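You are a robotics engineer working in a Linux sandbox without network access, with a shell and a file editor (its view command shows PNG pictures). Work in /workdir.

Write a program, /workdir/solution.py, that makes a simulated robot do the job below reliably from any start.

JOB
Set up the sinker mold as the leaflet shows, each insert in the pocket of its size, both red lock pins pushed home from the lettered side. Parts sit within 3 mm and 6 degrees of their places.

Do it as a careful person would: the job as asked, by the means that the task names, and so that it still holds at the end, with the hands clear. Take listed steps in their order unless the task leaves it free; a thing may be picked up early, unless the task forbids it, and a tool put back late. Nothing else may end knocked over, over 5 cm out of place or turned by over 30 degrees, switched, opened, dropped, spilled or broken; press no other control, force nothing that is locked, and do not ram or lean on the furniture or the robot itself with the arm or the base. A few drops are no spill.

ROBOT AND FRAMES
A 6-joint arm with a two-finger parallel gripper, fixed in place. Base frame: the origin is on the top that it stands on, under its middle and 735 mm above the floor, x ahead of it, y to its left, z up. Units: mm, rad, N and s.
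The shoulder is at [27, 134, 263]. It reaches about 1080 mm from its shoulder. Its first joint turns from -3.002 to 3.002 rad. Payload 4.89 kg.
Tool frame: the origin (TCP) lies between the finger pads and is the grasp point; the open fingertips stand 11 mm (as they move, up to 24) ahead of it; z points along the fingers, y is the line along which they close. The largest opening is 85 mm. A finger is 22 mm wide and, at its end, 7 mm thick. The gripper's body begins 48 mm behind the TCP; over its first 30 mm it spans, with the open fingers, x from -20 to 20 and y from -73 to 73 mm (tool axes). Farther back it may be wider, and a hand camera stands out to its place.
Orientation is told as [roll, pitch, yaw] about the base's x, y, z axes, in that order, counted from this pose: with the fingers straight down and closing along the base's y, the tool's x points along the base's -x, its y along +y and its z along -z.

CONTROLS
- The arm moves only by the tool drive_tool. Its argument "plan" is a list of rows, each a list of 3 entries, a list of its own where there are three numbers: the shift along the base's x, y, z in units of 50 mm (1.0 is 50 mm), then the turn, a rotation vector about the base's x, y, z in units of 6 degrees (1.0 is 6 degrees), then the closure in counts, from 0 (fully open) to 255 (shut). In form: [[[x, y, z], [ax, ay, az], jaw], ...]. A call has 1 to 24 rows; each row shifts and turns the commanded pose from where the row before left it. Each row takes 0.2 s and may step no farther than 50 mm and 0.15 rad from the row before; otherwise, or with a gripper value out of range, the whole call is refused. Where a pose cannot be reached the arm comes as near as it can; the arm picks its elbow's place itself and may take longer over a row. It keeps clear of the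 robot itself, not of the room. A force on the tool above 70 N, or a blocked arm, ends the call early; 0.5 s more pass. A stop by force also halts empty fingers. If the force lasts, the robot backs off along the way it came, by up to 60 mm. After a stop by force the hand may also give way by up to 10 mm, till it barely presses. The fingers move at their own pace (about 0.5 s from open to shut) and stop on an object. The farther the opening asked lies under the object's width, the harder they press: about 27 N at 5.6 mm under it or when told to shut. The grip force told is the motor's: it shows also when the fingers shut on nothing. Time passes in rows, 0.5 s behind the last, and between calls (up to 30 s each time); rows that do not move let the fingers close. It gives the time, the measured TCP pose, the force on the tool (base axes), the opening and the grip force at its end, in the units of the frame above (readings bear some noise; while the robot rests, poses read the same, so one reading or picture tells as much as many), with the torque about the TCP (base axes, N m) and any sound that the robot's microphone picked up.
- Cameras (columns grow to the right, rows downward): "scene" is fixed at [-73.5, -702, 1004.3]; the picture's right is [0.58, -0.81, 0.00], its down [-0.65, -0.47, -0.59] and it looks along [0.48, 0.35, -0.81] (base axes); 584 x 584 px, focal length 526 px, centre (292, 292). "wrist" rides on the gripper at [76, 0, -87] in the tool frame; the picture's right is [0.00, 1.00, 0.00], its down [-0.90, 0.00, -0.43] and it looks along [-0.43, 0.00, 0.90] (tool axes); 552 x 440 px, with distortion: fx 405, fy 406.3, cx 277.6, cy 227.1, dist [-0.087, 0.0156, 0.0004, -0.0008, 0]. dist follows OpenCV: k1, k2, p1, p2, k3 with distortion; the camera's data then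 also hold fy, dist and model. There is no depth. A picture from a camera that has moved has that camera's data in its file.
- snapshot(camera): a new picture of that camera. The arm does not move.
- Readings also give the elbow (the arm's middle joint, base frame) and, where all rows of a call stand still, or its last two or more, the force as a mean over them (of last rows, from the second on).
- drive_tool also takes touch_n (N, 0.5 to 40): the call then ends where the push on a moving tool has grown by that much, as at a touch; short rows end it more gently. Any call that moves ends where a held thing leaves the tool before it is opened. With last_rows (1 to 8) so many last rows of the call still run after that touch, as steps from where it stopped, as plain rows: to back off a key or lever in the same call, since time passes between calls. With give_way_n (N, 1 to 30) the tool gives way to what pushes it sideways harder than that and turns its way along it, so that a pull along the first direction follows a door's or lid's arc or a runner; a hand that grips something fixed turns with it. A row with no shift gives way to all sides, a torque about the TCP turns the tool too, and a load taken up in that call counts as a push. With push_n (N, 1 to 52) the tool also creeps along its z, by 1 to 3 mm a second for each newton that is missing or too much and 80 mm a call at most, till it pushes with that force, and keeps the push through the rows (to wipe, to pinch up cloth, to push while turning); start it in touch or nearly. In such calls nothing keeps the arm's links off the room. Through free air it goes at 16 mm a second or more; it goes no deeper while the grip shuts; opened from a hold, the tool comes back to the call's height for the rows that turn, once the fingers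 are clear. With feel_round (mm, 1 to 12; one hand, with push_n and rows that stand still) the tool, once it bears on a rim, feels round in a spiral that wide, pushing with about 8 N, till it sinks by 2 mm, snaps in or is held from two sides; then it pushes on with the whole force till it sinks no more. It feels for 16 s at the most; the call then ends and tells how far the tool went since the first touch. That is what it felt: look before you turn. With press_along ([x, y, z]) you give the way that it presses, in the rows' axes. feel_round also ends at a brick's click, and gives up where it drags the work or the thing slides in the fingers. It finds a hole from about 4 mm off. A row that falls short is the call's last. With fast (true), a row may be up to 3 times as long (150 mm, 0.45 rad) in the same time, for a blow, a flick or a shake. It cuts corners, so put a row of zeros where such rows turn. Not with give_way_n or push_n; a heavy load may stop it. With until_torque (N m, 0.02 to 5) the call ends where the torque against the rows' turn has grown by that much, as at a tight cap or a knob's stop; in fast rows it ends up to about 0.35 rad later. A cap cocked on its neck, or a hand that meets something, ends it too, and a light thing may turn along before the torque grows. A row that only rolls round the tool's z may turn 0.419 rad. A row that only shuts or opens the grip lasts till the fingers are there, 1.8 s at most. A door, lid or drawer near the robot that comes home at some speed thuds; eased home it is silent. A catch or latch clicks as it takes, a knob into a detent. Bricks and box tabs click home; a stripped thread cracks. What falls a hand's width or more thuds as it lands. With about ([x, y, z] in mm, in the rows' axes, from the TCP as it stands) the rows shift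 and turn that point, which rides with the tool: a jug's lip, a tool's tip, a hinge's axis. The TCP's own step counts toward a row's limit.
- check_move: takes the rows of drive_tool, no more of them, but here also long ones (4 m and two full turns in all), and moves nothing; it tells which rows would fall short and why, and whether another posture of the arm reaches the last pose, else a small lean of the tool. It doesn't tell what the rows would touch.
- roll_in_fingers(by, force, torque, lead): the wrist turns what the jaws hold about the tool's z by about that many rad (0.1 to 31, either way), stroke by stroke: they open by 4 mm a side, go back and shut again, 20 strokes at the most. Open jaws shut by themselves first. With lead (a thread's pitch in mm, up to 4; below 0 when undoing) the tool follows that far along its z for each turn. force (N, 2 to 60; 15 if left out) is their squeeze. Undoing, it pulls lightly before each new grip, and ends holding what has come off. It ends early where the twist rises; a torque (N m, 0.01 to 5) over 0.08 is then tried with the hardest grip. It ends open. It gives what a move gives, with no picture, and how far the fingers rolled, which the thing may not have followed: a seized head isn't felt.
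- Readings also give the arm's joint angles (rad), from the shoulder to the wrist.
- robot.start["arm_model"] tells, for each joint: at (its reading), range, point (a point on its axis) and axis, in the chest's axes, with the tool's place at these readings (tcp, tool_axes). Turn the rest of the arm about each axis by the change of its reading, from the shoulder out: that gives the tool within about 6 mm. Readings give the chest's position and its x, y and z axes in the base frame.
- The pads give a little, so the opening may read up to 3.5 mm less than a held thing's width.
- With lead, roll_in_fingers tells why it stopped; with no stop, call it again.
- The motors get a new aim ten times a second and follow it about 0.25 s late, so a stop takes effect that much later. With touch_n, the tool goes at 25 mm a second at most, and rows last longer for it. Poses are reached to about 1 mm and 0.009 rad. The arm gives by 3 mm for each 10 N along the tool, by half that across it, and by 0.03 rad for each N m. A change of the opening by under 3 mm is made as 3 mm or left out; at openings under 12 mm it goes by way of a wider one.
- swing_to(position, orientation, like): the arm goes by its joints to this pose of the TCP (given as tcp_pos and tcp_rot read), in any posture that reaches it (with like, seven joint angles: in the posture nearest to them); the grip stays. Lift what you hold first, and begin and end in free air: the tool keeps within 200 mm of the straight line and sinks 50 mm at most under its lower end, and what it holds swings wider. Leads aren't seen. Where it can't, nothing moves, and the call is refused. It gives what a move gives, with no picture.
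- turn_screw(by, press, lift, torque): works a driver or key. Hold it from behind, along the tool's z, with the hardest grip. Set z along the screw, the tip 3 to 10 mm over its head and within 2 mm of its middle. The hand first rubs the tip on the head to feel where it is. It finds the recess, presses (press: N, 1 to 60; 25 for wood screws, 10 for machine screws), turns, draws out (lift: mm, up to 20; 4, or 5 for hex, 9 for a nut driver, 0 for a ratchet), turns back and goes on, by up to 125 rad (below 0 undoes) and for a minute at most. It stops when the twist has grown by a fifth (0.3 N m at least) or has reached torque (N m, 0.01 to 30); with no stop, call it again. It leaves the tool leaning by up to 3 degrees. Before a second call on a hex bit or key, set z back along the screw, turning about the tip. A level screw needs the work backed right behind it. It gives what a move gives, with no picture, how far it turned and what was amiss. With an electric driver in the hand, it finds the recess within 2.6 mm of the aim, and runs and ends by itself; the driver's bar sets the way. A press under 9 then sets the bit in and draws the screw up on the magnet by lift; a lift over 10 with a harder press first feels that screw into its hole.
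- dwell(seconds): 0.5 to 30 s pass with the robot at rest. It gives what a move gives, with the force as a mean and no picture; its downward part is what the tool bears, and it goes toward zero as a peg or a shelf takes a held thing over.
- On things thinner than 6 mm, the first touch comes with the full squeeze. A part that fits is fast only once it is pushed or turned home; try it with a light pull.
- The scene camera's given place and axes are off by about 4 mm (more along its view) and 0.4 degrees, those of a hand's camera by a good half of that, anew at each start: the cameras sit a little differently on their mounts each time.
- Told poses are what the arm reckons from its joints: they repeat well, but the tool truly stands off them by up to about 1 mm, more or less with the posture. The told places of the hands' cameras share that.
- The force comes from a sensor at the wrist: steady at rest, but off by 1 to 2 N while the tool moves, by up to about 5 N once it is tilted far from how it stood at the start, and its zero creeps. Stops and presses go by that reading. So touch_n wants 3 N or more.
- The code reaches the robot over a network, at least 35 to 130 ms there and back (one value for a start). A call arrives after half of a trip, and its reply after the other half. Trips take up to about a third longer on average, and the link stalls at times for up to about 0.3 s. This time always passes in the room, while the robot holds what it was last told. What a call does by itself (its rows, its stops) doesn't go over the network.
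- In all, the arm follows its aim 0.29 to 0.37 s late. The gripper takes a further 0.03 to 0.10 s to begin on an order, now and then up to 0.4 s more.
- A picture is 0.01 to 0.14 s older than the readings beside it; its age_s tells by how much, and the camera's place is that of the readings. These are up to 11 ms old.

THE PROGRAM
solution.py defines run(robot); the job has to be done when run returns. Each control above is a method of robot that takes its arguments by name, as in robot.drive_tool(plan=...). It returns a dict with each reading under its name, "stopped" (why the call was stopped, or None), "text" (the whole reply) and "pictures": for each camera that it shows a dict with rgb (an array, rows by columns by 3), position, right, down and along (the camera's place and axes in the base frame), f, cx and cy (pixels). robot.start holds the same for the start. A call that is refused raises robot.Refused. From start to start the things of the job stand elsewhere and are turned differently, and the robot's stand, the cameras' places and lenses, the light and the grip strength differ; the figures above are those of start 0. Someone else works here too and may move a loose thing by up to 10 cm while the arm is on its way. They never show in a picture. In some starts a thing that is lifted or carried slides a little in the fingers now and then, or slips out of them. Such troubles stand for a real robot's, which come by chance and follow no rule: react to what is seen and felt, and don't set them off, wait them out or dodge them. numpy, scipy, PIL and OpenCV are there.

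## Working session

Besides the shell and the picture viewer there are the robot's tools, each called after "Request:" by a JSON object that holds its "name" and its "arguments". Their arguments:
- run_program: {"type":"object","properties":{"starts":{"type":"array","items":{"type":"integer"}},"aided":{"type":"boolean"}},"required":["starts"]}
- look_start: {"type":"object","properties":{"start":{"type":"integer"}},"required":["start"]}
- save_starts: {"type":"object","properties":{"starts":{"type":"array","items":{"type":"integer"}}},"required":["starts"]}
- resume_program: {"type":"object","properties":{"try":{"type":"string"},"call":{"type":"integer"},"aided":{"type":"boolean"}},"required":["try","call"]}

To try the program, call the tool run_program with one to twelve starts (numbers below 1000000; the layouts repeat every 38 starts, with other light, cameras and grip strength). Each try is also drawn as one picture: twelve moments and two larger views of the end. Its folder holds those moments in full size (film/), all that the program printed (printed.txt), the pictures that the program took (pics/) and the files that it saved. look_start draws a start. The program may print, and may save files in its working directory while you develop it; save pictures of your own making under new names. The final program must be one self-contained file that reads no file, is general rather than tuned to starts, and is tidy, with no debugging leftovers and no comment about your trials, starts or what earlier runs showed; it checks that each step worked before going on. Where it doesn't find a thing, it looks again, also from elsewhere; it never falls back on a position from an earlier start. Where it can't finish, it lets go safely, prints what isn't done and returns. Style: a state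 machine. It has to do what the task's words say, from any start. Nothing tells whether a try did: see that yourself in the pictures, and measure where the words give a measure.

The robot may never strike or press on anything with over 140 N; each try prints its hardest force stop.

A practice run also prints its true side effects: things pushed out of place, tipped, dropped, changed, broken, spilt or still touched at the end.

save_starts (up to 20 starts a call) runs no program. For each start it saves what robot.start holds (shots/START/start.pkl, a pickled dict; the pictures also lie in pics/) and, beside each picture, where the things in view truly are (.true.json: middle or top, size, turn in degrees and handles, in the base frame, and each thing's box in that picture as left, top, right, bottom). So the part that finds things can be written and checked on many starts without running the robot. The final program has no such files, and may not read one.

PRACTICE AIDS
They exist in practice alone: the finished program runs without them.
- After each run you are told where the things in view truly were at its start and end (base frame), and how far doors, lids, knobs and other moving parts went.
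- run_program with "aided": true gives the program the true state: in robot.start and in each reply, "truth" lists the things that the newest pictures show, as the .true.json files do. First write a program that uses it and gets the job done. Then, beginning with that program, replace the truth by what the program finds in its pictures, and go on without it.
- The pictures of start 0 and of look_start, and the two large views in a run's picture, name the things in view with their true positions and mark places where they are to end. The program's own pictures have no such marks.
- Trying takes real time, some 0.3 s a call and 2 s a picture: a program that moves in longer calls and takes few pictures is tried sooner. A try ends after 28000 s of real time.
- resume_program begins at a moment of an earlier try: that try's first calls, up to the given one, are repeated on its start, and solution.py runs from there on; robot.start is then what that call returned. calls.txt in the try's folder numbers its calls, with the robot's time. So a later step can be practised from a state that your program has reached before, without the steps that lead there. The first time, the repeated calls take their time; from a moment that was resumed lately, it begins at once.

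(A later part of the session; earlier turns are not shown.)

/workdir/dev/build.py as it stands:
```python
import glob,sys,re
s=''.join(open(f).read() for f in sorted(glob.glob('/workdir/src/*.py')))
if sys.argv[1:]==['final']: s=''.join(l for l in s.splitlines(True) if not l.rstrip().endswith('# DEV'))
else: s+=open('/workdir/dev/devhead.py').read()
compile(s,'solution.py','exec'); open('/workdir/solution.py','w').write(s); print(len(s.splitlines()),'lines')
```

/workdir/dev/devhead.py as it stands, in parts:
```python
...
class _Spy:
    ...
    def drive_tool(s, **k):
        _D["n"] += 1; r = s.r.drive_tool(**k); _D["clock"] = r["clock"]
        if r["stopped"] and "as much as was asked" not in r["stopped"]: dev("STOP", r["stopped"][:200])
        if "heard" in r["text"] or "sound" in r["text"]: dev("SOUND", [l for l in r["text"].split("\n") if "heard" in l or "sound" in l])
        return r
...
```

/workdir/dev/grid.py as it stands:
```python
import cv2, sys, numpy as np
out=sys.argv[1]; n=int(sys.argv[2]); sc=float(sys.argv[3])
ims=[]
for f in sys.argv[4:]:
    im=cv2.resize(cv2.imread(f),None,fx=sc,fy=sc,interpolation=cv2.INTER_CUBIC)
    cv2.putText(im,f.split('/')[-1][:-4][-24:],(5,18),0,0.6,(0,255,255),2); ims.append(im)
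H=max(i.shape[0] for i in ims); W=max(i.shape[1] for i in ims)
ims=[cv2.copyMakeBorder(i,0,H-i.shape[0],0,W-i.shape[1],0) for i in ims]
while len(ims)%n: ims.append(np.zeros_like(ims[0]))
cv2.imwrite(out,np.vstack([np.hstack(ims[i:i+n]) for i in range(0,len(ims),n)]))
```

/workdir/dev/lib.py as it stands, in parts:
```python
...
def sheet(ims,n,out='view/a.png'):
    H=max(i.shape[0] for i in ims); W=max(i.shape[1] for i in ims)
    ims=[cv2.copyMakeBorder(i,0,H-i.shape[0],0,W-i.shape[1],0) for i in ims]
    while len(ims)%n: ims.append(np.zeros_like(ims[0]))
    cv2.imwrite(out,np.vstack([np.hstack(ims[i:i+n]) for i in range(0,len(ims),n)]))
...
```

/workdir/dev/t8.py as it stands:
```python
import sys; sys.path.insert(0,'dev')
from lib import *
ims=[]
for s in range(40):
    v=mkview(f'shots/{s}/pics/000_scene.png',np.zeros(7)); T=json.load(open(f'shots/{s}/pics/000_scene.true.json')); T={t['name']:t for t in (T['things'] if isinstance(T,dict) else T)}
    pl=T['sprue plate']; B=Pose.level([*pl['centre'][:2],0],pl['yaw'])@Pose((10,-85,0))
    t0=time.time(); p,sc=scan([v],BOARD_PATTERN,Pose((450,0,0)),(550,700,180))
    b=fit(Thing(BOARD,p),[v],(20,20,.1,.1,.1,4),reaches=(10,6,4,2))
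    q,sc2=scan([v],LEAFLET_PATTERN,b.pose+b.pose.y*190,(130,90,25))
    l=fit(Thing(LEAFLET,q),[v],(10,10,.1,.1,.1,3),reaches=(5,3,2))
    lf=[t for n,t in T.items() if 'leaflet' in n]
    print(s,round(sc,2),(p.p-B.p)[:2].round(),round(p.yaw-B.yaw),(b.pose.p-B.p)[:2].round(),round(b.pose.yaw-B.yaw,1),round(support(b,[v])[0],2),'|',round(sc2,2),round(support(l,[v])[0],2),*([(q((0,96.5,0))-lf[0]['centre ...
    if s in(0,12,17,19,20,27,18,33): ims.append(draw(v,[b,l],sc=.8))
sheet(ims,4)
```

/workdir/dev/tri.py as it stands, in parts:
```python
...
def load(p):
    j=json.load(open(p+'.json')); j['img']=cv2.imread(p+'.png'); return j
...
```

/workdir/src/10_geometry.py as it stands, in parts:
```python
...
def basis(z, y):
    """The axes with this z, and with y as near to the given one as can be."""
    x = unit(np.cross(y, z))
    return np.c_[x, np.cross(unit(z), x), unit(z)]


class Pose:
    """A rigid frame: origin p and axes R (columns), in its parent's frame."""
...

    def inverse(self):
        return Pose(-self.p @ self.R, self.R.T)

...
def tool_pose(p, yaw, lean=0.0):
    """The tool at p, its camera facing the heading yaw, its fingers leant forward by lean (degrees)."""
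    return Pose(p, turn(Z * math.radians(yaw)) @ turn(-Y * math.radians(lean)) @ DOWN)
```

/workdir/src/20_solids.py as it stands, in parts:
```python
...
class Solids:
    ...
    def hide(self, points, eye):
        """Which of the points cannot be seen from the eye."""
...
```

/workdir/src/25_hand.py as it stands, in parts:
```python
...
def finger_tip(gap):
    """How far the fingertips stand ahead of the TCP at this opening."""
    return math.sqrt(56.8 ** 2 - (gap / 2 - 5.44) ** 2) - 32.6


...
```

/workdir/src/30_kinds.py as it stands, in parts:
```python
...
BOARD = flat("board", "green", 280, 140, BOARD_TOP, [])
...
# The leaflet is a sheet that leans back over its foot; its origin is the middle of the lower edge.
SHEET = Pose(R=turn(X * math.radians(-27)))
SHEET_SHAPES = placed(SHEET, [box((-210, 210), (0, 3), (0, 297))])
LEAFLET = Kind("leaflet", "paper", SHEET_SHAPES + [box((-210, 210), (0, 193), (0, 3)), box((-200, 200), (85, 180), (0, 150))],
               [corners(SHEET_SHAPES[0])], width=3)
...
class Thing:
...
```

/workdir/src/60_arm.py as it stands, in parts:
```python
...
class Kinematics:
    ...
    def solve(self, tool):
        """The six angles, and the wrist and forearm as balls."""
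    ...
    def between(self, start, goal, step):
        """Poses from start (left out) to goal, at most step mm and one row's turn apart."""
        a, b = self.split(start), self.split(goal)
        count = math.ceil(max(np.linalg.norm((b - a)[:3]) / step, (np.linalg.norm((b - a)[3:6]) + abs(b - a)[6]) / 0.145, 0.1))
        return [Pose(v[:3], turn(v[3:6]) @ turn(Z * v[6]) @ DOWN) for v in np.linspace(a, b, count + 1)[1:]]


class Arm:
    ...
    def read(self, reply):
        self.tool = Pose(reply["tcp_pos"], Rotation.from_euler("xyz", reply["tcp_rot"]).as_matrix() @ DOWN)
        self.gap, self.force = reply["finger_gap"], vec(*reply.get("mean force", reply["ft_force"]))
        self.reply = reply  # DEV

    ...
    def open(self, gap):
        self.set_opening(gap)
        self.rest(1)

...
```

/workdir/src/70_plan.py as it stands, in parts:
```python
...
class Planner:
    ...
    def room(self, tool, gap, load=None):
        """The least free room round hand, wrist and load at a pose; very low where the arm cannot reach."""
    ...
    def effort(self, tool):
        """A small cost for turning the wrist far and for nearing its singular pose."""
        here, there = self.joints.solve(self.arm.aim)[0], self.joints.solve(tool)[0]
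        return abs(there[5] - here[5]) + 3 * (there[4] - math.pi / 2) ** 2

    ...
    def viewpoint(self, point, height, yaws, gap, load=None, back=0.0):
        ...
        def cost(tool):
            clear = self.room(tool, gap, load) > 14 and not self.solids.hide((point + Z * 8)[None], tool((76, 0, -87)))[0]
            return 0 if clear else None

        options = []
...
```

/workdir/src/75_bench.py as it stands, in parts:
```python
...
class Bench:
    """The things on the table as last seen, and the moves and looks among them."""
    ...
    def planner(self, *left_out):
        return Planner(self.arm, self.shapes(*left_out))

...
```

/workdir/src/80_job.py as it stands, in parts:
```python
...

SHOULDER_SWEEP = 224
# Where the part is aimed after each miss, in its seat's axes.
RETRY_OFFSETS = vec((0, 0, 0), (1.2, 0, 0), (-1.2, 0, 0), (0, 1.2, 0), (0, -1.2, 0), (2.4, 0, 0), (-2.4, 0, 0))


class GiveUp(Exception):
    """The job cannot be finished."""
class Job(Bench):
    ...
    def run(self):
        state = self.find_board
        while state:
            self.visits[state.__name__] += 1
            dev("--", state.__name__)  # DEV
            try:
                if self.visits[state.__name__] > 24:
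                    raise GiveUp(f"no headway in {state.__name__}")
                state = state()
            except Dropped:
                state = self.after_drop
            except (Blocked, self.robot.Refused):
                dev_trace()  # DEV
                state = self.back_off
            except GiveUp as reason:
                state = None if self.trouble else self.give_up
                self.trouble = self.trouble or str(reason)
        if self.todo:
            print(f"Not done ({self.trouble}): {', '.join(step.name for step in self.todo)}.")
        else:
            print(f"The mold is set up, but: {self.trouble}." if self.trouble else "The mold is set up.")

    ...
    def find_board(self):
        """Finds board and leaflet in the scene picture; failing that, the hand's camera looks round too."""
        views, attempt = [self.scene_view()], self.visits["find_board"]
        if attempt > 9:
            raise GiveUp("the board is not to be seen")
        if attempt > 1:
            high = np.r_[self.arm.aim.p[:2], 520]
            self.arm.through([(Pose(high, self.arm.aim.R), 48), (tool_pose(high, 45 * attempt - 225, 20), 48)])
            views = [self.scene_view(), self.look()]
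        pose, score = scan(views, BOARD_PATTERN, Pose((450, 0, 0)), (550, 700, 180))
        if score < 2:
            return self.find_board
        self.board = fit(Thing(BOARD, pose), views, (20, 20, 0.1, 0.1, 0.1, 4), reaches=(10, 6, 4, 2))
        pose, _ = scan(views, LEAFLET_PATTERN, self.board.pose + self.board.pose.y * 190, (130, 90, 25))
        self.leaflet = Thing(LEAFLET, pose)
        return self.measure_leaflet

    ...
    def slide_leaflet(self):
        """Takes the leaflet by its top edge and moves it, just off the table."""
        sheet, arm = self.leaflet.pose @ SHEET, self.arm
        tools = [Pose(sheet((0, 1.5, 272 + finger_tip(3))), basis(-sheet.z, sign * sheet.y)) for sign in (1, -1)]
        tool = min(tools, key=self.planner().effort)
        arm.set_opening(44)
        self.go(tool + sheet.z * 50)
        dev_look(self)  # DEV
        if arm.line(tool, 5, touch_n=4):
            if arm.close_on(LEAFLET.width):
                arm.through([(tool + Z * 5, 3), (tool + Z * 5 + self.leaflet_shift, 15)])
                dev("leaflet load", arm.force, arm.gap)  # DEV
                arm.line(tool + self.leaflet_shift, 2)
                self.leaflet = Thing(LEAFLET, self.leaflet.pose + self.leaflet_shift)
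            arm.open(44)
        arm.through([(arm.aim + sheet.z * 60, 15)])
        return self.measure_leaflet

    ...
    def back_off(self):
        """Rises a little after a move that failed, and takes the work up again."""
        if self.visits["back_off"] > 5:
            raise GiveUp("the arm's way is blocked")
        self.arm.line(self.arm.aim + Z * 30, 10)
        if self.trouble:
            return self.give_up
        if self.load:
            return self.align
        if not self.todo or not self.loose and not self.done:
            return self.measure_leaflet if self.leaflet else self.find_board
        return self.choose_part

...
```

```bash
cd /workdir; sed -i 's/^SHEET = Pose(R=turn(X \* math.radians(-27)))/SHEET = Pose((0, 0, 7), turn(X * math.radians(-30)))/' src/30_kinds.py; grep -n '^SHEET =' src/30_kinds.py; python dev/build.py; python dev/t8.py | awk '{print $0}' | cut -d'|' -f2 | head -40 | paste - - 
```

```text
75:SHEET = Pose((0, 0, 7), turn(X * math.radians(-30)))
1441 lines
 0.77 0.81 0.2	 0.7 0.74 [-5. 13.] [-2. 12.] -0.2 0.2
 0.71 0.76 [-2.  0.] [-5.  3.] 0.3 0.2	 0.65 0.82 [10. 13.] [13.  8.] -0.1 0.2
 0.78 0.63 [14. 25.] [10. 26.] -1.9 0.2	 0.64 0.66 [ 3. -2.] [ 3. -0.] -0.3 0.2
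 0.91 0.73 [13.  1.] [11.  3.] -0.6 0.2	 0.67 0.75 [-16.  -2.] [-11.   2.] 0.7 0.2
 0.85 0.6 [-2.  9.] [-0. 11.] 2.0 0.2	 0.9 0.7 [-1. -5.] [ 1. -3.] 0.2 0.2
 0.63 0.65 [4. 8.] [7. 7.] -0.7 0.2	 0.66 0.8 [-0. -6.] [-3. -5.] 1.1 0.2
 0.8 0.86 [-1.  7.] [-2. 11.] -0.6 0.2	 0.74 0.9 [ 3. -7.] [  5. -12.] 0.0 0.2
 0.88 0.73 [-5. -2.] [-4. -1.] 0.5 0.2	 0.61 0.78 [2. 2.] [6. 2.] 0.8 0.2
 0.83 0.83 [ 1. -6.] [ 5. -3.] 0.1 0.2	 0.74 0.75 0.2
 0.76 0.64 [5. 1.] [2. 1.] -0.5 0.2	 0.71 0.75 0.2
 0.63 0.78 0.2	 0.57 0.44 [29. 40.] [27. 34.] -3.6 0.2
 0.7 0.73 [ 8. -7.] [ 2. -5.] -0.5 0.2	 0.43 0.6 [2. 7.] [3. 5.] -0.2 0.2
 0.64 0.85 [-3.  3.] [-2. -4.] -0.3 0.2	 0.58 0.71 [ 2. -0.] [-0. -2.] -0.8 0.2
 0.84 0.75 [-2. 19.] [-1. 18.] 0.7 0.2	 0.68 0.94 0.2
 0.77 0.84 [-2. -7.] [-7. -8.] 1.0 0.2	 0.6 0.74 [3. 3.] [7. 5.] 0.6 0.2
 0.73 0.73 [-18.   4.] [-12.   7.] 0.7 0.2	 0.45 0.68 [-3.  8.] [-4.  8.] -0.5 0.2
 0.52 0.71 [0. 9.] [ 2. 10.] 0.3 0.2	 0.84 0.74 [13.  4.] [10.  4.] 0.5 0.2
 0.65 0.65 [-7.  2.] [-9.  2.] -0.9 0.2	 0.9 0.71 [-7.  7.] [-5.  7.] 0.4 0.2
 0.66 0.79 [13. -3.] [ 7. -2.] 0.1 0.2	 0.82 0.83 [  5. -10.] [ 5. -9.] -0.7 0.2
 0.69 0.75 [-9.  9.] [-7.  9.] 0.5 0.2	 0.71 0.7 [ 3. -7.] [ 7. -9.] -0.7 0.2
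```

Request:
{"name": "run_program", "arguments": {"starts": [1], "aided": true}}

```text
start 1: the program ran to its end; ended at 24 s after 21 calls; force stops 0; side effects: none; picture: runs/012_start1/film.png
truly, at the start (base frame, mm): quarter ounce insert middle [314.0, -327.0, 30.0], turned -87.0 degrees; half ounce insert middle [353.0, -469.0, 18.0], turned -47.0 degrees; one ounce insert middle [496.0, -433.0, 30.0], turned 142.0 degrees; two ounce insert middle [186.0, -436.0, 18.0], turned 66.0 degrees; sprue plate middle [485.0, -227.0, 28.0], turned 0.0 degrees; lock pin middle [295.0, -235.0, 27.0], turned 0.0 degrees; lock pin middle [695.0, -235.0, 27.0], turned 0.0 degrees; core pin middle [675.0, -386.0, 45.0], turned 0.0 degrees; core pin middle [729.0, -387.0, 45.0], turned 0.0 degrees; core pin middle [675.0, -326.0, 45.0], turned 0.0 degrees; core pin middle [730.0, -326.0, 45.0], turned 0.0 degrees; pouring cup middle [491.0, -173.0, 27.0], turned 57.0 degrees; mold block middle [495.0, -347.0, 50.0], turned 0.0 degrees; mold parts board middle [495.0, -312.0, 21.0], turned 0.0 degrees; mold leaflet middle [489.0, -25.0, 133.0], turned 0.0 degrees
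truly, at the end (base frame, mm): quarter ounce insert middle [314.0, -327.0, 30.0], turned -87.0 degrees; half ounce insert middle [353.0, -469.0, 18.0], turned -47.0 degrees; one ounce insert middle [496.0, -433.0, 30.0], turned 142.0 degrees; two ounce insert middle [186.0, -436.0, 18.0], turned 66.0 degrees; sprue plate middle [485.0, -227.0, 28.0], turned 0.0 degrees; lock pin middle [295.0, -235.0, 27.0], turned 0.0 degrees; lock pin middle [695.0, -235.0, 27.0], turned 0.0 degrees; core pin middle [675.0, -386.0, 45.0], turned 0.0 degrees; core pin middle [729.0, -387.0, 45.0], turned 0.0 degrees; core pin middle [675.0, -326.0, 45.0], turned 0.0 degrees; core pin middle [730.0, -326.0, 45.0], turned 0.0 degrees; pouring cup middle [491.0, -173.0, 27.0], turned 57.0 degrees; mold leaflet middle [489.0, -25.0, 133.0], turned 0.0 degrees
-2.9 -97.1  -0.9] t0 (0.78 240)
12#9 -- slide_leaflet
Traceback (most recent call last):
  File "solution.py", line 1112, in run
    state = state()
  File "solution.py", line 1171, in slide_leaflet
    self.go(tool + sheet.z * 50)
    ~~~~~~~^^^^^^^^^^^^^^^^^^^^^
  File "solution.py", line 984, in go
    stops = self.planner().route(goal, gap, self.load, hub)
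  File "solution.py", line 934, in route
    raise Blocked
<run_path>.Blocked

12#9 -- back_off
13#10 -- measure_leaflet
15#12   leaflet leaflet [ 485.8 -121.7  132. ] tilt 0 yaw -0.7 1.00 T[ -3.2 -96.7  -1. ] t0 (0.83 228)
15#12 -- slide_leaflet
Traceback (most recent call last):
  File "solution.py", line 1112, in run
    state = state()
  File "solution.py", line 1171, in slide_leaflet
    self.go(tool + sheet.z * 50)
    ~~~~~~~^^^^^^^^^^^^^^^^^^^^^
  File "solution.py", line 984, in go
    stops = self.planner().route(goal, gap, self.load, hub)
  File "solution.py", line 934, in route
    raise Blocked
<run_path>.Blocked

15#12 -- back_off
17#13 -- measure_leaflet
18#15   leaflet leaflet [ 486.1 -121.9  131.9] tilt 0 yaw -0.8 1.00 T[ -2.9 -96.9  -1.1] t0 (0.86 216)
18#15 -- slide_leaflet
Traceback (most recent call last):
  File "solution.py", line 1112, in run
    state = state()
  File "solution.py", line 1171, in slide_leaflet
    self.go(tool + sheet.z * 50)
    ~~~~~~~^^^^^^^^^^^^^^^^^^^^^
  File "solution.py", line 984, in go
    stops = self.planner().route(goal, gap, self.load, hub)
  File "solution.py", line 934, in route
    raise Blocked
<run_path>.Blocked

18#15 -- back_off
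20#16 -- measure_leaflet
22#18   leaflet leaflet [ 485.9 -121.7  131.7] tilt 0 yaw -0.8 1.00 T[ -3.1 -96.7  -1.3] t0 (0.79 241)
22#18 -- slide_leaflet
Traceback (most recent call last):
  File "solution.py", line 1112, in run
    state = state()
  File "solution.py", line 1171, in slide_leaflet
    self.go(tool + sheet.z * 50)
    ~~~~~~~^^^^^^^^^^^^^^^^^^^^^
  File "solution.py", line 984, in go
    stops = self.planner().route(goal, gap, self.load, hub)
  File "solution.py", line 934, in route
    raise Blocked
<run_path>.Blocked

22#18 -- back_off
22#18 -- give_up
22#18 -- measure_leaflet
23#20   leaflet leaflet [ 485.9 -121.9  131.6] tilt 0 yaw -0.8 1.00 T[ -3.1 -96.9  -1.4] t0 (0.84 229)
23#20 -- park
Not done (the arm's way is blocked): 1/4 oz insert, 1/2 oz insert, 1 oz insert, 2 oz insert, sprue plate, lock pin 1, lock pin 2, core pin 1, core pin 2, core pin 3, core pin 4, pouring cup.
24#21 end; cpu 2.86
```

```bash
cd /workdir; cat > dev/t15.py <<'E'
import sys,pickle; sys.path.insert(0,'dev')
from lib import *
st=pickle.load(open('shots/1/start.pkl','rb'))
class R: start=st
b=Bench(R); b.board=Thing(BOARD,Pose((495,-312,0))); b.leaflet=Thing(LEAFLET,Pose((489,-122,0)))
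b.arm.aim=tool_pose((559,-82,500),90); sheet=b.leaflet.pose@SHEET; pl=b.planner()
for sign in (1,-1):
    t=Pose(sheet((0, 1.5, 272 + finger_tip(3))), basis(-sheet.z, sign * sheet.y))+sheet.z*50
    print(t.p,t.x,pl.effort(t),pl.room(t,44),np.degrees(pl.joints.solve(t)[0]))
    g=Pose(np.r_[t.p[:2],500],t.R)
    print([round(pl.room(p,44)) for p in pl.joints.between(b.arm.aim,g,14)])
E
python dev/t15.py
```

```text
[489.    52.33 305.95] [-1.  0.  0.] 2.9208602917805946 34.36479905079925 [  5.16  -1.53 116.78 112.27 119.87   5.96]
[231, 226, 222, 218, 215, 212, 210, 208, 206, 205, 205, 204, 205, 205, 207]
[489.    52.33 305.95] [ 1. -0.  0.] 1.8509865706129502 -1000.0 [   5.16   -1.53  116.78  112.27  119.87 -174.04]
[231, 226, 222, 218, 215, 212, 210, 208, 206, 205, 205, 204, 205, 205, -1000]
```

```bash
cd /workdir; sed -i 's/tool = min(tools, key=self.planner().effort)/tool = min(tools, key=lambda pose: abs(arm.joints.solve(pose)[0][5]))/' src/80_job.py; sed -i 's/def dev_trace(): .*/def dev_trace(): dev("BLOCKED", " < ".join(f"{f.name}:{f.lineno}" for f in traceback.extract_tb(__import__("sys").exc_info()[2])[::-1]), __import__("sys").exc_info()[1])/' dev/devhead.py; python dev/build.py
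```

```text
1441 lines
```

Request:
{"name": "run_program", "arguments": {"starts": [1], "aided": true}}

```text
start 1: the program crashed; ended at 27 s after 13 calls; force stops 0; side effects: none; picture: runs/013_start1/film.png
truly, at the start (base frame, mm): quarter ounce insert middle [314.0, -327.0, 30.0], turned -87.0 degrees; half ounce insert middle [353.0, -469.0, 18.0], turned -47.0 degrees; one ounce insert middle [496.0, -433.0, 30.0], turned 142.0 degrees; two ounce insert middle [186.0, -436.0, 18.0], turned 66.0 degrees; sprue plate middle [485.0, -227.0, 28.0], turned 0.0 degrees; lock pin middle [295.0, -235.0, 27.0], turned 0.0 degrees; lock pin middle [695.0, -235.0, 27.0], turned 0.0 degrees; core pin middle [675.0, -386.0, 45.0], turned 0.0 degrees; core pin middle [729.0, -387.0, 45.0], turned 0.0 degrees; core pin middle [675.0, -326.0, 45.0], turned 0.0 degrees; core pin middle [730.0, -326.0, 45.0], turned 0.0 degrees; pouring cup middle [491.0, -173.0, 27.0], turned 57.0 degrees; mold block middle [495.0, -347.0, 50.0], turned 0.0 degrees; mold parts board middle [495.0, -312.0, 21.0], turned 0.0 degrees; mold leaflet middle [489.0, -25.0, 133.0], turned 0.0 degrees
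truly, at the end (base frame, mm): quarter ounce insert middle [314.0, -327.0, 30.0], turned -87.0 degrees; half ounce insert middle [353.0, -469.0, 18.0], turned -47.0 degrees; one ounce insert middle [496.0, -433.0, 30.0], turned 142.0 degrees; two ounce insert middle [186.0, -436.0, 18.0], turned 66.0 degrees; sprue plate middle [485.0, -227.0, 28.0], turned 0.0 degrees; lock pin middle [295.0, -235.0, 27.0], turned 0.0 degrees; lock pin middle [695.0, -235.0, 27.0], turned 0.0 degrees; core pin middle [675.0, -386.0, 45.0], turned 0.0 degrees; core pin middle [729.0, -387.0, 45.0], turned 0.0 degrees; core pin middle [675.0, -326.0, 45.0], turned 0.0 degrees; core pin middle [730.0, -326.0, 45.0], turned 0.0 degrees; pouring cup middle [491.0, -173.0, 27.0], turned 57.0 degrees; mold leaflet middle [505.0, -26.0, 133.0], turned -1.0 degrees
0#0 -- find_board
0#1 -- measure_leaflet
5#3   leaflet leaflet [ 485.8 -122.   132.3] tilt 0 yaw -0.7 1.00 T[ -3.2 -97.   -0.7] t0 (0.80 226)
5#3 -- slide_leaflet
17#8 leaflet load [-1.7  0.2 -3.7] 2.80
21#11 -- measure_leaflet
26#13   leaflet leaflet [ 502.4 -121.8  132.2] tilt 0 yaw -1.0 1.00 T[ -2.6 -95.8  -0.8] t0 (0.85 216)
26#13 -- survey
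Traceback (most recent call last):
  File "solution.py", line 1441, in run
    _run(_Spy(robot)); dev("end; cpu", time.process_time())
    ~~~~^^^^^^^^^^^^^
  File "solution.py", line 1403, in run
    Job(robot).run()
    ~~~~~~~~~~~~~~^^
  File "solution.py", line 1112, in run
    state = state()
  File "solution.py", line 1187, in survey
    views = [self.look_at(board((x, aside, 0)), 245, yaw) for x in (220, 40, -140, -310)]
             ~~~~~~~~~~~~^^^^^^^^^^^^^^^^^^^^^^^^^^^^^^^^
  File "solution.py", line 998, in look_at
    goal = self.planner().viewpoint(point, height, yaws, 85, self.load, back)
  File "solution.py", line 945, in viewpoint
    options.append((2 * rank + 0.25 * abs(lean) + 0.08 * more, tool + tool.x * back - tool.z * (height + more)))
                                                               ~~~~~~~~~~~~~~~~~~~~~^~~~~~~~~~~~~~~~~~~~~~~~~~
TypeError: unsupported operand type(s) for -: 'Pose' and 'float'
```

```bash
cd /workdir; python - <<'E'
def sub(f,a,b):
    s=open(f).read(); assert a in s,(f,a); open(f,'w').write(s.replace(a,b))
sub('src/10_geometry.py','''    def inverse(self):''','''    def __sub__(self, shift):
        return Pose(self.p - shift, self.R)

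    def inverse(self):''')
E
python dev/build.py
```

```text
1444 lines
```

Request:
{"name": "run_program", "arguments": {"starts": [1], "aided": true}}

```text
start 1: the program ran to its end; ended at 468 s after 242 calls; force stops 0; side effects: none; picture: runs/014_start1/film.png
truly, at the start (base frame, mm): quarter ounce insert middle [314.0, -327.0, 30.0], turned -87.0 degrees; half ounce insert middle [353.0, -469.0, 18.0], turned -47.0 degrees; one ounce insert middle [496.0, -433.0, 30.0], turned 142.0 degrees; two ounce insert middle [186.0, -436.0, 18.0], turned 66.0 degrees; sprue plate middle [485.0, -227.0, 28.0], turned 0.0 degrees; lock pin middle [295.0, -235.0, 27.0], turned 0.0 degrees; lock pin middle [695.0, -235.0, 27.0], turned 0.0 degrees; core pin middle [675.0, -386.0, 45.0], turned 0.0 degrees; core pin middle [729.0, -387.0, 45.0], turned 0.0 degrees; core pin middle [675.0, -326.0, 45.0], turned 0.0 degrees; core pin middle [730.0, -326.0, 45.0], turned 0.0 degrees; pouring cup middle [491.0, -173.0, 27.0], turned 57.0 degrees; mold block middle [495.0, -347.0, 50.0], turned 0.0 degrees; mold parts board middle [495.0, -312.0, 21.0], turned 0.0 degrees; mold leaflet middle [489.0, -25.0, 133.0], turned 0.0 degrees
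truly, at the end (base frame, mm): quarter ounce insert middle [314.0, -327.0, 30.0], turned -87.0 degrees; half ounce insert middle [353.0, -469.0, 18.0], turned -47.0 degrees; one ounce insert middle [496.0, -433.0, 30.0], turned 142.0 degrees; two ounce insert middle [186.0, -436.0, 18.0], turned 66.0 degrees; sprue plate middle [485.0, -227.0, 28.0], turned 0.0 degrees; lock pin middle [295.0, -235.0, 27.0], turned 0.0 degrees; lock pin middle [695.0, -235.0, 27.0], turned 0.0 degrees; core pin middle [675.0, -386.0, 45.0], turned 0.0 degrees; core pin middle [729.0, -387.0, 45.0], turned 0.0 degrees; core pin middle [675.0, -326.0, 45.0], turned 0.0 degrees; core pin middle [730.0, -326.0, 45.0], turned 0.0 degrees; pouring cup middle [491.0, -173.0, 27.0], turned 57.0 degrees; mold leaflet middle [488.0, -25.0, 133.0], turned -1.0 degrees
 (0.49 1781) [-0.09  1.24 -2.89  0.02 -0.13 -0.03 -0.  ]
314#165 -- survey
321#168   block mold block [ 466.  -347.5   27. ] tilt 0 yaw -1.1 0.00 T[-29.   -0.5 -23. ] t0
331#174   block mold block [ 464.1 -346.7   27. ] tilt 0 yaw -0.3 1.00 T[-30.9   0.3 -23. ] t0 (0.47 1811) [-0.31  0.96 -3.05 -0.   -0.05  0.04 -0.  ]
331#174 -- survey
339#177   block mold block [ 466.3 -347.6   27. ] tilt 0 yaw -0.8 0.00 T[-28.7  -0.6 -23. ] t0
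349#183   block mold block [ 465.7 -346.7   26.9] tilt 0 yaw -0.3 1.00 T[-29.3   0.3 -23.1] t0 (0.49 1780) [-0.65  1.14 -2.99  0.05  0.09  0.1  -0.  ]
349#183 -- survey
356#186   block mold block [ 466.7 -347.6   26.9] tilt 0 yaw -0.4 0.00 T[-28.3  -0.6 -23.1] t0
366#192   block mold block [ 466.3 -346.7   26.9] tilt 0 yaw -0.3 1.00 T[-28.7   0.3 -23.1] t0 (0.49 1782) [-0.37  0.98 -3.05  0.05  0.06  0.04 -0.01]
366#192 -- survey
373#195   block mold block [ 465.8 -347.2   27. ] tilt 0 yaw -0.9 0.00 T[-29.2  -0.2 -23. ] t0
383#201   block mold block [ 463.3 -346.8   26.9] tilt 0 yaw -0.4 1.00 T[-31.7   0.2 -23.1] t0 (0.47 1811) [-0.52  1.34 -2.95  0.03  0.06  0.13 -0.  ]
383#201 -- survey
390#204   block mold block [ 465.9 -347.7   27. ] tilt 0 yaw -0.9 0.00 T[-29.1  -0.7 -23. ] t0
400#210   block mold block [ 462.1 -346.8   26.9] tilt 0 yaw -0.3 1.00 T[-32.9   0.2 -23.1] t0 (0.48 1811) [-0.37  1.3  -2.89 -0.03 -0.01  0.04 -0.01]
400#210 -- survey
407#213   block mold block [ 466.3 -347.9   26.9] tilt 0 yaw -0.5 0.00 T[-28.7  -0.9 -23.1] t0
417#219   block mold block [ 465.7 -346.8   26.9] tilt 0 yaw -0.3 1.00 T[-29.3   0.2 -23.1] t0 (0.48 1779) [-0.38  1.25 -2.89  0.1   0.01  0.05 -0.  ]
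417#219 -- survey
424#222   block mold block [ 466.2 -347.5   27. ] tilt 0 yaw -1.0 0.00 T[-28.8  -0.5 -23. ] t0
434#228   block mold block [ 465.5 -346.8   27. ] tilt 0 yaw -0.3 1.00 T[-29.5   0.2 -23. ] t0 (0.49 1780) [-0.42  1.34 -3.    0.16  0.02  0.04 -0.  ]
434#228 -- survey
434#228 -- give_up
434#228 -- measure_leaflet
445#231   leaflet leaflet [ 502.6 -121.6  132.2] tilt 0 yaw -1.0 1.00 T[ -3.4 -96.6  -0.8] t0 (0.82 228)
445#231 -- slide_leaflet
457#236 leaflet load [-0.8 -0.1 -3.9] 2.80
461#239 -- measure_leaflet
467#241   leaflet leaflet [ 484.5 -121.3  132.1] tilt 0 yaw -1.4 1.00 T[ -3.5 -96.3  -0.9] t0 (0.85 218)
467#241 -- park
Not done (no headway in survey): 1/4 oz insert, 1/2 oz insert, 1 oz insert, 2 oz insert, sprue plate, lock pin 1, lock pin 2, core pin 1, core pin 2, core pin 3, core pin 4, pouring cup.
468#242 end; cpu 13.71
```

```bash
cd /workdir; head -12 runs/014_start1/printed.txt | cut -c1-170; sed -n 10,26p runs/014_start1/calls.txt | cut -c1-150; python dev/grid.py view/a.png 3 0.8 $(ls runs/014_start1/pics/*_wrist.png | sed -n 5,10p)
```

```text
0#0 -- find_board
0#1 -- measure_leaflet
5#3   leaflet leaflet [ 485.7 -121.9  132.4] tilt 0 yaw -0.7 1.00 T[ -3.3 -96.9  -0.6] t0 (0.80 227)
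5#3 -- slide_leaflet
16#8 leaflet load [-2.   0.2 -3.5] 2.80
21#11 -- measure_leaflet
26#13   leaflet leaflet [ 502.8 -121.5  132.3] tilt 0 yaw -1.0 1.00 T[ -3.2 -96.5  -0.7] t0 (0.84 218)
26#13 -- survey
32#15   block mold block [ 466.1 -347.6   27. ] tilt 0 yaw -0.7 0.00 T[-28.9  -0.6 -23. ] t0
41#21   block mold block [ 465.3 -346.8   26.9] tilt 0 yaw -0.3 1.00 T[-29.7   0.2 -23.1] t0 (0.49 1780) [-0.41  1.13 -3.04  0.05  0.02  0.04 -0.  ]
41#21 -- survey
49#24   block mold block [ 466.3 -347.4   26.9] tilt 0 yaw -0.5 0.00 T[-28.7  -0.4 -23.1] t0
10 19.1 s drive_tool
11 20.8 s drive_tool
12 26.3 s drive_tool
13 26.3 s snapshot
14 31.6 s drive_tool
15 31.7 s snapshot
16 34.9 s drive_tool
17 34.9 s snapshot
18 38.0 s drive_tool
19 38.1 s snapshot
20 41.2 s drive_tool
21 41.3 s snapshot
22 47.1 s drive_tool
23 48.6 s drive_tool
24 48.7 s snapshot
25 51.9 s drive_tool
26 51.9 s snapshot
```

View /workdir/view/a.png

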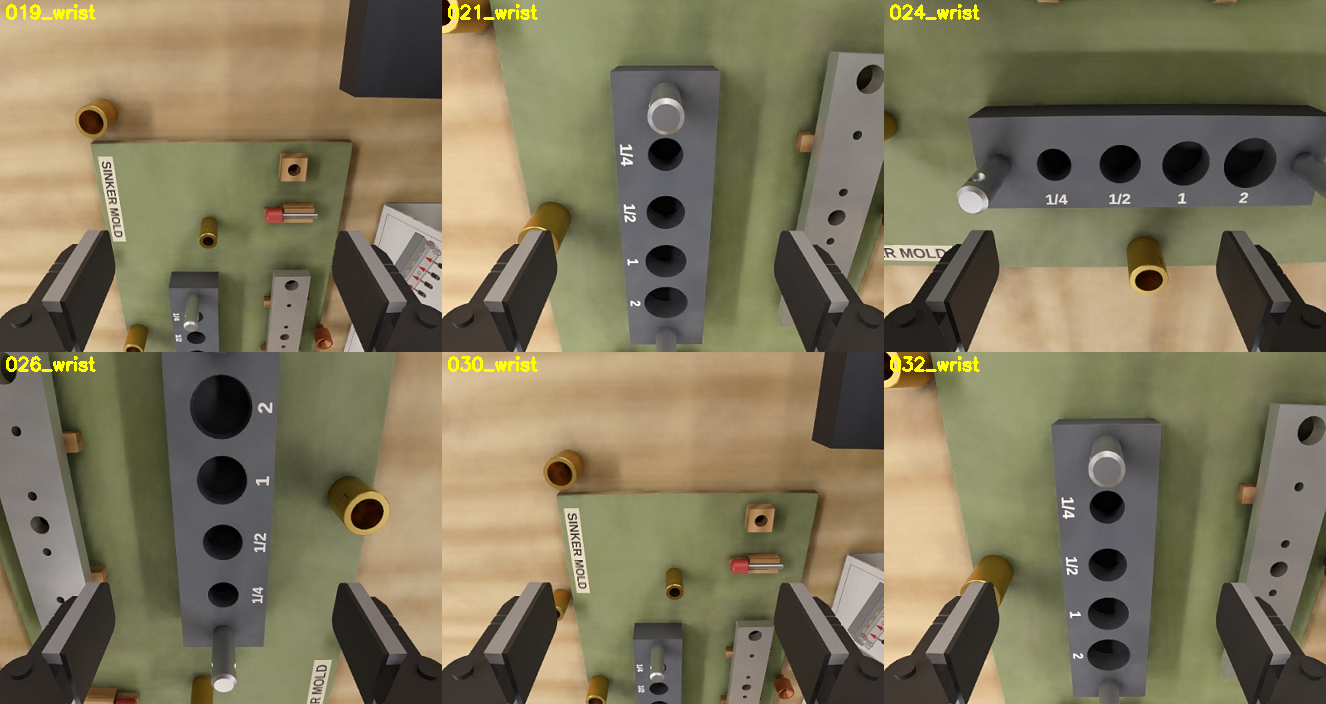

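```bash
cd /workdir; python - <<'E'
def sub(f,a,b):
    s=open(f).read(); assert a in s,(f,a); open(f,'w').write(s.replace(a,b))
sub('src/70_plan.py','''            clear = self.room(tool, gap, load) > 14 and not self.solids.hide((point + Z * 8)[None], tool((76, 0, -87)))[0]
            return 0 if clear else None
''','''            hidden = self.solids.hide(np.r_[point[:2], 50 + point[2] / 2][None], tool((76, 0, -87)))[0]
            return 30 * hidden if self.room(tool, gap, load) > 14 else None
''')
f='src/80_job.py'
sub(f,'''                if self.visits[state.__name__] > 24:''','''                if self.visits[state.__name__] > PATIENCE.get(state.__name__, 20):''')
sub(f,'''SHOULDER_SWEEP = 224
''','''SHOULDER_SWEEP = 224
# How often a state may be entered for one step; 20 times where not listed.
PATIENCE = {"find_board": 9, "measure_leaflet": 8, "survey": 4, "find_mold": 8, "back_off": 6, "check_seat": 5}
''')
sub(f,'''        if attempt > 9:
            raise GiveUp("the board is not to be seen")
''','')
sub(f,'''        if self.visits["back_off"] > 5:
            raise GiveUp("the arm's way is blocked")
''','')
sub('dev/devhead.py','''_D["clock"] = r["clock"]
''','''_D["clock"] = r["clock"]
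        if r["clock"] > 800: raise SystemExit("too long")
''')
E
python dev/build.py
```

```text
1443 lines
```

Request:
{"name": "run_program", "arguments": {"starts": [1,5], "aided": true}}

```text
start 1: the program ran to its end; ended at 190 s after 94 calls; force stops 0; side effects: none; picture: runs/015_start1/film.png
truly, at the start (base frame, mm): quarter ounce insert middle [314.0, -327.0, 30.0], turned -87.0 degrees; half ounce insert middle [353.0, -469.0, 18.0], turned -47.0 degrees; one ounce insert middle [496.0, -433.0, 30.0], turned 142.0 degrees; two ounce insert middle [186.0, -436.0, 18.0], turned 66.0 degrees; sprue plate middle [485.0, -227.0, 28.0], turned 0.0 degrees; lock pin middle [295.0, -235.0, 27.0], turned 0.0 degrees; lock pin middle [695.0, -235.0, 27.0], turned 0.0 degrees; core pin middle [675.0, -386.0, 45.0], turned 0.0 degrees; core pin middle [729.0, -387.0, 45.0], turned 0.0 degrees; core pin middle [675.0, -326.0, 45.0], turned 0.0 degrees; core pin middle [730.0, -326.0, 45.0], turned 0.0 degrees; pouring cup middle [491.0, -173.0, 27.0], turned 57.0 degrees; mold block middle [495.0, -347.0, 50.0], turned 0.0 degrees; mold parts board middle [495.0, -312.0, 21.0], turned 0.0 degrees; mold leaflet middle [489.0, -25.0, 133.0], turned 0.0 degrees
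truly, at the end (base frame, mm): quarter ounce insert middle [435.0, -347.0, 42.0], turned 108.0 degrees; half ounce insert middle [475.0, -347.0, 42.0], turned -32.0 degrees; one ounce insert middle [515.0, -348.0, 42.0], turned 143.0 degrees; two ounce insert middle [555.0, -347.0, 42.0], turned -70.0 degrees; sprue plate middle [485.0, -227.0, 28.0], turned 0.0 degrees; lock pin middle [295.0, -235.0, 27.0], turned 0.0 degrees; lock pin middle [695.0, -235.0, 27.0], turned 0.0 degrees; core pin middle [675.0, -386.0, 45.0], turned 0.0 degrees; core pin middle [729.0, -387.0, 45.0], turned 0.0 degrees; core pin middle [675.0, -326.0, 45.0], turned 0.0 degrees; core pin middle [730.0, -326.0, 45.0], turned 0.0 degrees; pouring cup middle [491.0, -173.0, 27.0], turned 57.0 degrees; mold leaflet middle [488.0, -26.0, 133.0], turned -1.0 degrees
   17.8] tilt 0 yaw 0.3 0.87 T[-0.5  0.6 -0.2] t0 (0.87 161)
90#43 -- take
96#46 held 24.00 [ 0.17 -0.11  0.57] [0.09 0.15 1.08]
96#46 -- align
98#48   load 0.91 [-0.36  0.72  0.2 ] [-0.05  0.    0.  ] T[ 0.2  0.6 -0.9] t0
98#48 mold 0.87 319 [0.18 0.02 0.09] -0.01
98#48 -- enter
106#51 push False 21.80 21.50 [0.18 0.56 1.88]
106#51 entered 1/2 oz insert -0.30 [-0.09  0.07  0.02]
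109#53 -- check_seat
109#54 seated? 1/2 oz insert 0.85 106 [ 0.15  0.09 -0.58] 0.14
109#54 -- next_step
109#54 -- choose_part
109#54 target 1 oz insert
109#54 -- approach
109#54 grip [ 495.14 -433.15   55.41] [-0. -0. -1.] [-1.  0.  0.] 44 [-0.    0.   44.05]
111#56   recognise 1 oz insert [ 495.4 -432.7   29.3] tilt 0 yaw -1.4 0.91 T[-0.6  0.3 -0.7] t0 (0.91 182)
111#56 -- take
117#59 held 27.60 [ 0.27 -0.15  0.06] [ 0.03 -0.12  1.03]
117#59 -- align
119#61   load 0.91 [-0.07  0.74 -0.09] [-0.09 -0.23  0.  ] T[-0.1  0.5 -0.1] t0
119#61 mold 0.87 260 [-0.08  0.01 -0.  ] 0.06
119#61 -- enter
127#64 push False 21.60 21.50 [-0.04  0.25  1.72]
127#64 entered 1 oz insert -0.10 [ 0.05 -0.45  0.03]
130#66 -- check_seat
130#67 seated? 1 oz insert 0.86 122 [ 0.3  -0.11 -0.29] 0.52
130#67 -- next_step
130#67 -- choose_part
130#67 target 2 oz insert
130#67 -- approach
130#67 grip [ 184.57 -435.53   43.7 ] [ 0.  0. -1.] [-0.71  0.71  0.  ] 48 [ 0.   -0.   43.71]
134#69   recognise 2 oz insert [ 185.7 -435.3   17.9] tilt 0 yaw -4.9 0.87 T[-0.3  0.7 -0.1] t0 (0.87 203)
134#69 -- take
140#72 held 31.60 [ 0.38 -0.16 -0.35] [0.1  0.16 0.92]
140#72 -- align
145#74   load 0.91 [-0.24  0.56  0.54] [ 0.41 -0.14 -0.  ] T[-0.9 -0.6 -0.1] t0
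145#74 mold 0.85 288 [-0.13 -0.19 -0.02] -0.05
145#74 -- enter
154#77 push False 21.40 21.50 [ 0.09 -0.11  0.45]
154#77 entered 2 oz insert 0.10 [ 0.03 -0.18  0.23]
156#79 -- check_seat
156#80 seated? 2 oz insert 0.92 139 [-0.24  0.55  0.26] 0.46
156#80 -- next_step
156#80 -- choose_part
156#80 target sprue plate
156#80 -- approach
156#80 -- give_up
156#80 -- measure_leaflet
168#83   leaflet leaflet [ 504.3 -121.9  132.2] tilt 0 yaw -0.8 1.00 T[ -1.7 -95.9  -0.8] t0 (0.94 229)
168#83 -- slide_leaflet
180#88 leaflet load [-1.   0.8 -3.8] 2.80
184#91 -- measure_leaflet
189#93   leaflet leaflet [ 485.8 -121.9  132.1] tilt 0 yaw -0.8 1.00 T[ -2.2 -95.9  -0.9] t0 (0.98 218)
189#93 -- park
Not done (the sprue plate lies where the fingers cannot take it): sprue plate, lock pin 1, lock pin 2, core pin 1, core pin 2, core pin 3, core pin 4, pouring cup.
190#94 end; cpu 19.37

start 5: the program ran to its end; ended at 558 s after 277 calls; force stops 0; side effects: none; picture: runs/015_start5/film.png
truly, at the start (base frame, mm): quarter ounce insert middle [178.0, -297.0, 18.0], turned 80.0 degrees; half ounce insert middle [510.0, -440.0, 30.0], turned 145.0 degrees; one ounce insert middle [367.0, -138.0, 14.0], turned -179.0 degrees; two ounce insert middle [169.0, -373.0, 16.0], turned 95.0 degrees; sprue plate middle [485.0, -227.0, 28.0], turned 0.0 degrees; lock pin middle [295.0, -235.0, 27.0], turned 0.0 degrees; lock pin middle [695.0, -235.0, 27.0], turned 0.0 degrees; core pin middle [675.0, -386.0, 45.0], turned 0.0 degrees; core pin middle [729.0, -387.0, 45.0], turned 0.0 degrees; core pin middle [675.0, -326.0, 45.0], turned 0.0 degrees; core pin middle [730.0, -326.0, 45.0], turned 0.0 degrees; pouring cup middle [310.0, -153.0, 15.0], turned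 136.0 degrees; mold leaflet middle [504.0, -20.0, 133.0], turned 1.0 degrees; mold parts board middle [495.0, -312.0, 21.0], turned 0.0 degrees; mold block middle [495.0, -347.0, 50.0], turned 0.0 degrees; orange cloth middle [955.0, -273.0, 22.0], its own corners [[898.0, -348.0, 13.0], [961.0, -297.0, 1.0], [1038.0, -338.0, 20.0], [892.0, -182.0, 1.0]], 25% lying open
truly, at the end (base frame, mm): one ounce insert middle [515.0, -347.0, 42.0], turned -140.0 degrees; two ounce insert middle [555.0, -347.0, 42.0], turned -76.0 degrees; sprue plate middle [494.0, -347.0, 66.0], turned 0.0 degrees; lock pin middle [401.0, -359.0, 75.0], turned 0.0 degrees; lock pin middle [588.0, -358.0, 75.0], turned -2.0 degrees; core pin middle [474.0, -347.0, 65.0], turned -15.0 degrees; core pin middle [555.0, -347.0, 65.0], turned 165.0 degrees; core pin middle [434.0, -347.0, 65.0], turned 77.0 degrees; core pin middle [514.0, -346.0, 65.0], turned -15.0 degrees; pouring cup middle [494.0, -347.0, 77.0], turned 139.0 degrees; mold leaflet middle [504.0, -20.0, 133.0], turned 1.0 degrees
50 [ 0.97  0.59 -0.89]
475#235 push False 36.00 39.50 [ 1.47 -0.01 -0.79]
479#237 push True 41.10 39.50 [ 0.37 -0.01  1.31]
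479#237 entered core pin 3 -1.60 [ 0.33  0.03 -1.33]
482#239 -- check_seat
482#240 seated? core pin 3 0.97 68 [-0.64  0.21 -0.74] 0.72
482#240 -- next_step
482#240 -- choose_part
482#240 target core pin 4
482#240 -- approach
482#240 grip [ 728.3  -388.95   78.36] [ 0.  0. -1.] [-0.97 -0.26 -0.  ] 29.80 [ 0.    0.   63.18]
485#242   recognise core pin [ 728.9 -388.1   44.3] tilt 0 yaw 9.3 0.91 T[-0.1 -1.1 -0.7] t2 (0.91 69)
485#242 -- take
491#245 held 14.00 [-0.36  0.42  0.17] [-0.32  0.86  0.02]
491#245 -- align
499#248   load 0.79 [ 0.59  0.19 -0.06] [-0.75  1.51 -0.  ] T[-1.4 -0.8 -0.9] t2
499#248 mold 0.84 174 [-0.18 -0.01  0.06] -0.09
499#248 -- enter
506#251 push False 7.00 39.50 [ 0.44  0.01 -0.69]
512#253 push False 40.70 39.50 [-0.06 -0.29  0.21]
512#253 entered core pin 4 -1.20 [ 0.31 -0.35 -1.07]
515#255 -- check_seat
515#256 seated? core pin 4 0.99 68 [ 0.38 -1.05  0.17] 0.76
515#256 -- next_step
515#256 -- choose_part
515#256 target pouring cup
515#256 -- approach
515#256 grip [ 308.55 -153.58   37.01] [ 0.  0. -1.] [ 1. -0.  0.] 38.20 [ 0.    0.   36.92]
518#258   recognise pouring cup [ 308.8 -154.1   15.4] tilt 0 yaw 7.1 0.76 T[-1.2 -1.1  0.4] t0 (0.76 139)
518#258 -- take
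524#261 held 22.20 [ 0.23 -0.03 -0.19] [0.12 0.41 0.34]
524#261 -- align
529#263   load 0.75 [ 0.65 -0.14 -0.78] [-0.25 -0.23  0.  ] T[-0.6 -0.9  1.4] t1
529#263 mold 0.88 180 [ 0.18 -0.59  0.12] -0.11
529#263 -- enter
537#266 push False 13.40 13.50 [0.31 0.18 0.8 ]
537#266 entered pouring cup 0.10 [0.07 0.12 0.22]
540#268 -- check_seat
540#269 seated? pouring cup 0.87 129 [ 0.14 -0.2   0.94] 0.75
540#269 -- next_step
540#269 -- check_mold
551#274 mold 0.88 700 [-0.35 -0.21  0.03] 0.03
551#274 seated? sprue plate 0.87 703 [ 0.01  0.03 -0.04] 0.33
551#274 seated? lock pin 1 0.65 197 [0.28 0.34 0.37] 2.68
551#274 seated? lock pin 2 0.68 207 [ 0.54 -0.11  0.46] 3.61
551#274 seated? core pin 1 0.99 136 [-0.24  0.32 -0.06] 0.41
551#274 seated? core pin 2 0.91 136 [-0.54 -0.41 -0.13] 0.23
551#274 seated? core pin 3 0.86 130 [-0.48  0.35 -0.03] 0.52
551#274 seated? core pin 4 0.97 136 [ 0.25 -0.37 -0.2 ] 0.10
551#274 seated? pouring cup 0.72 278 [-0.14 -0.43  0.09] 0.44
551#274 -- measure_leaflet
556#276   leaflet leaflet [ 506.5 -117.8  132.1] tilt 0 yaw 1.3 1.00 T[  2.5 -97.8  -0.9] t0 (0.92 225)
556#276 -- park
The mold is set up.
558#277 end; cpu 39.77
```

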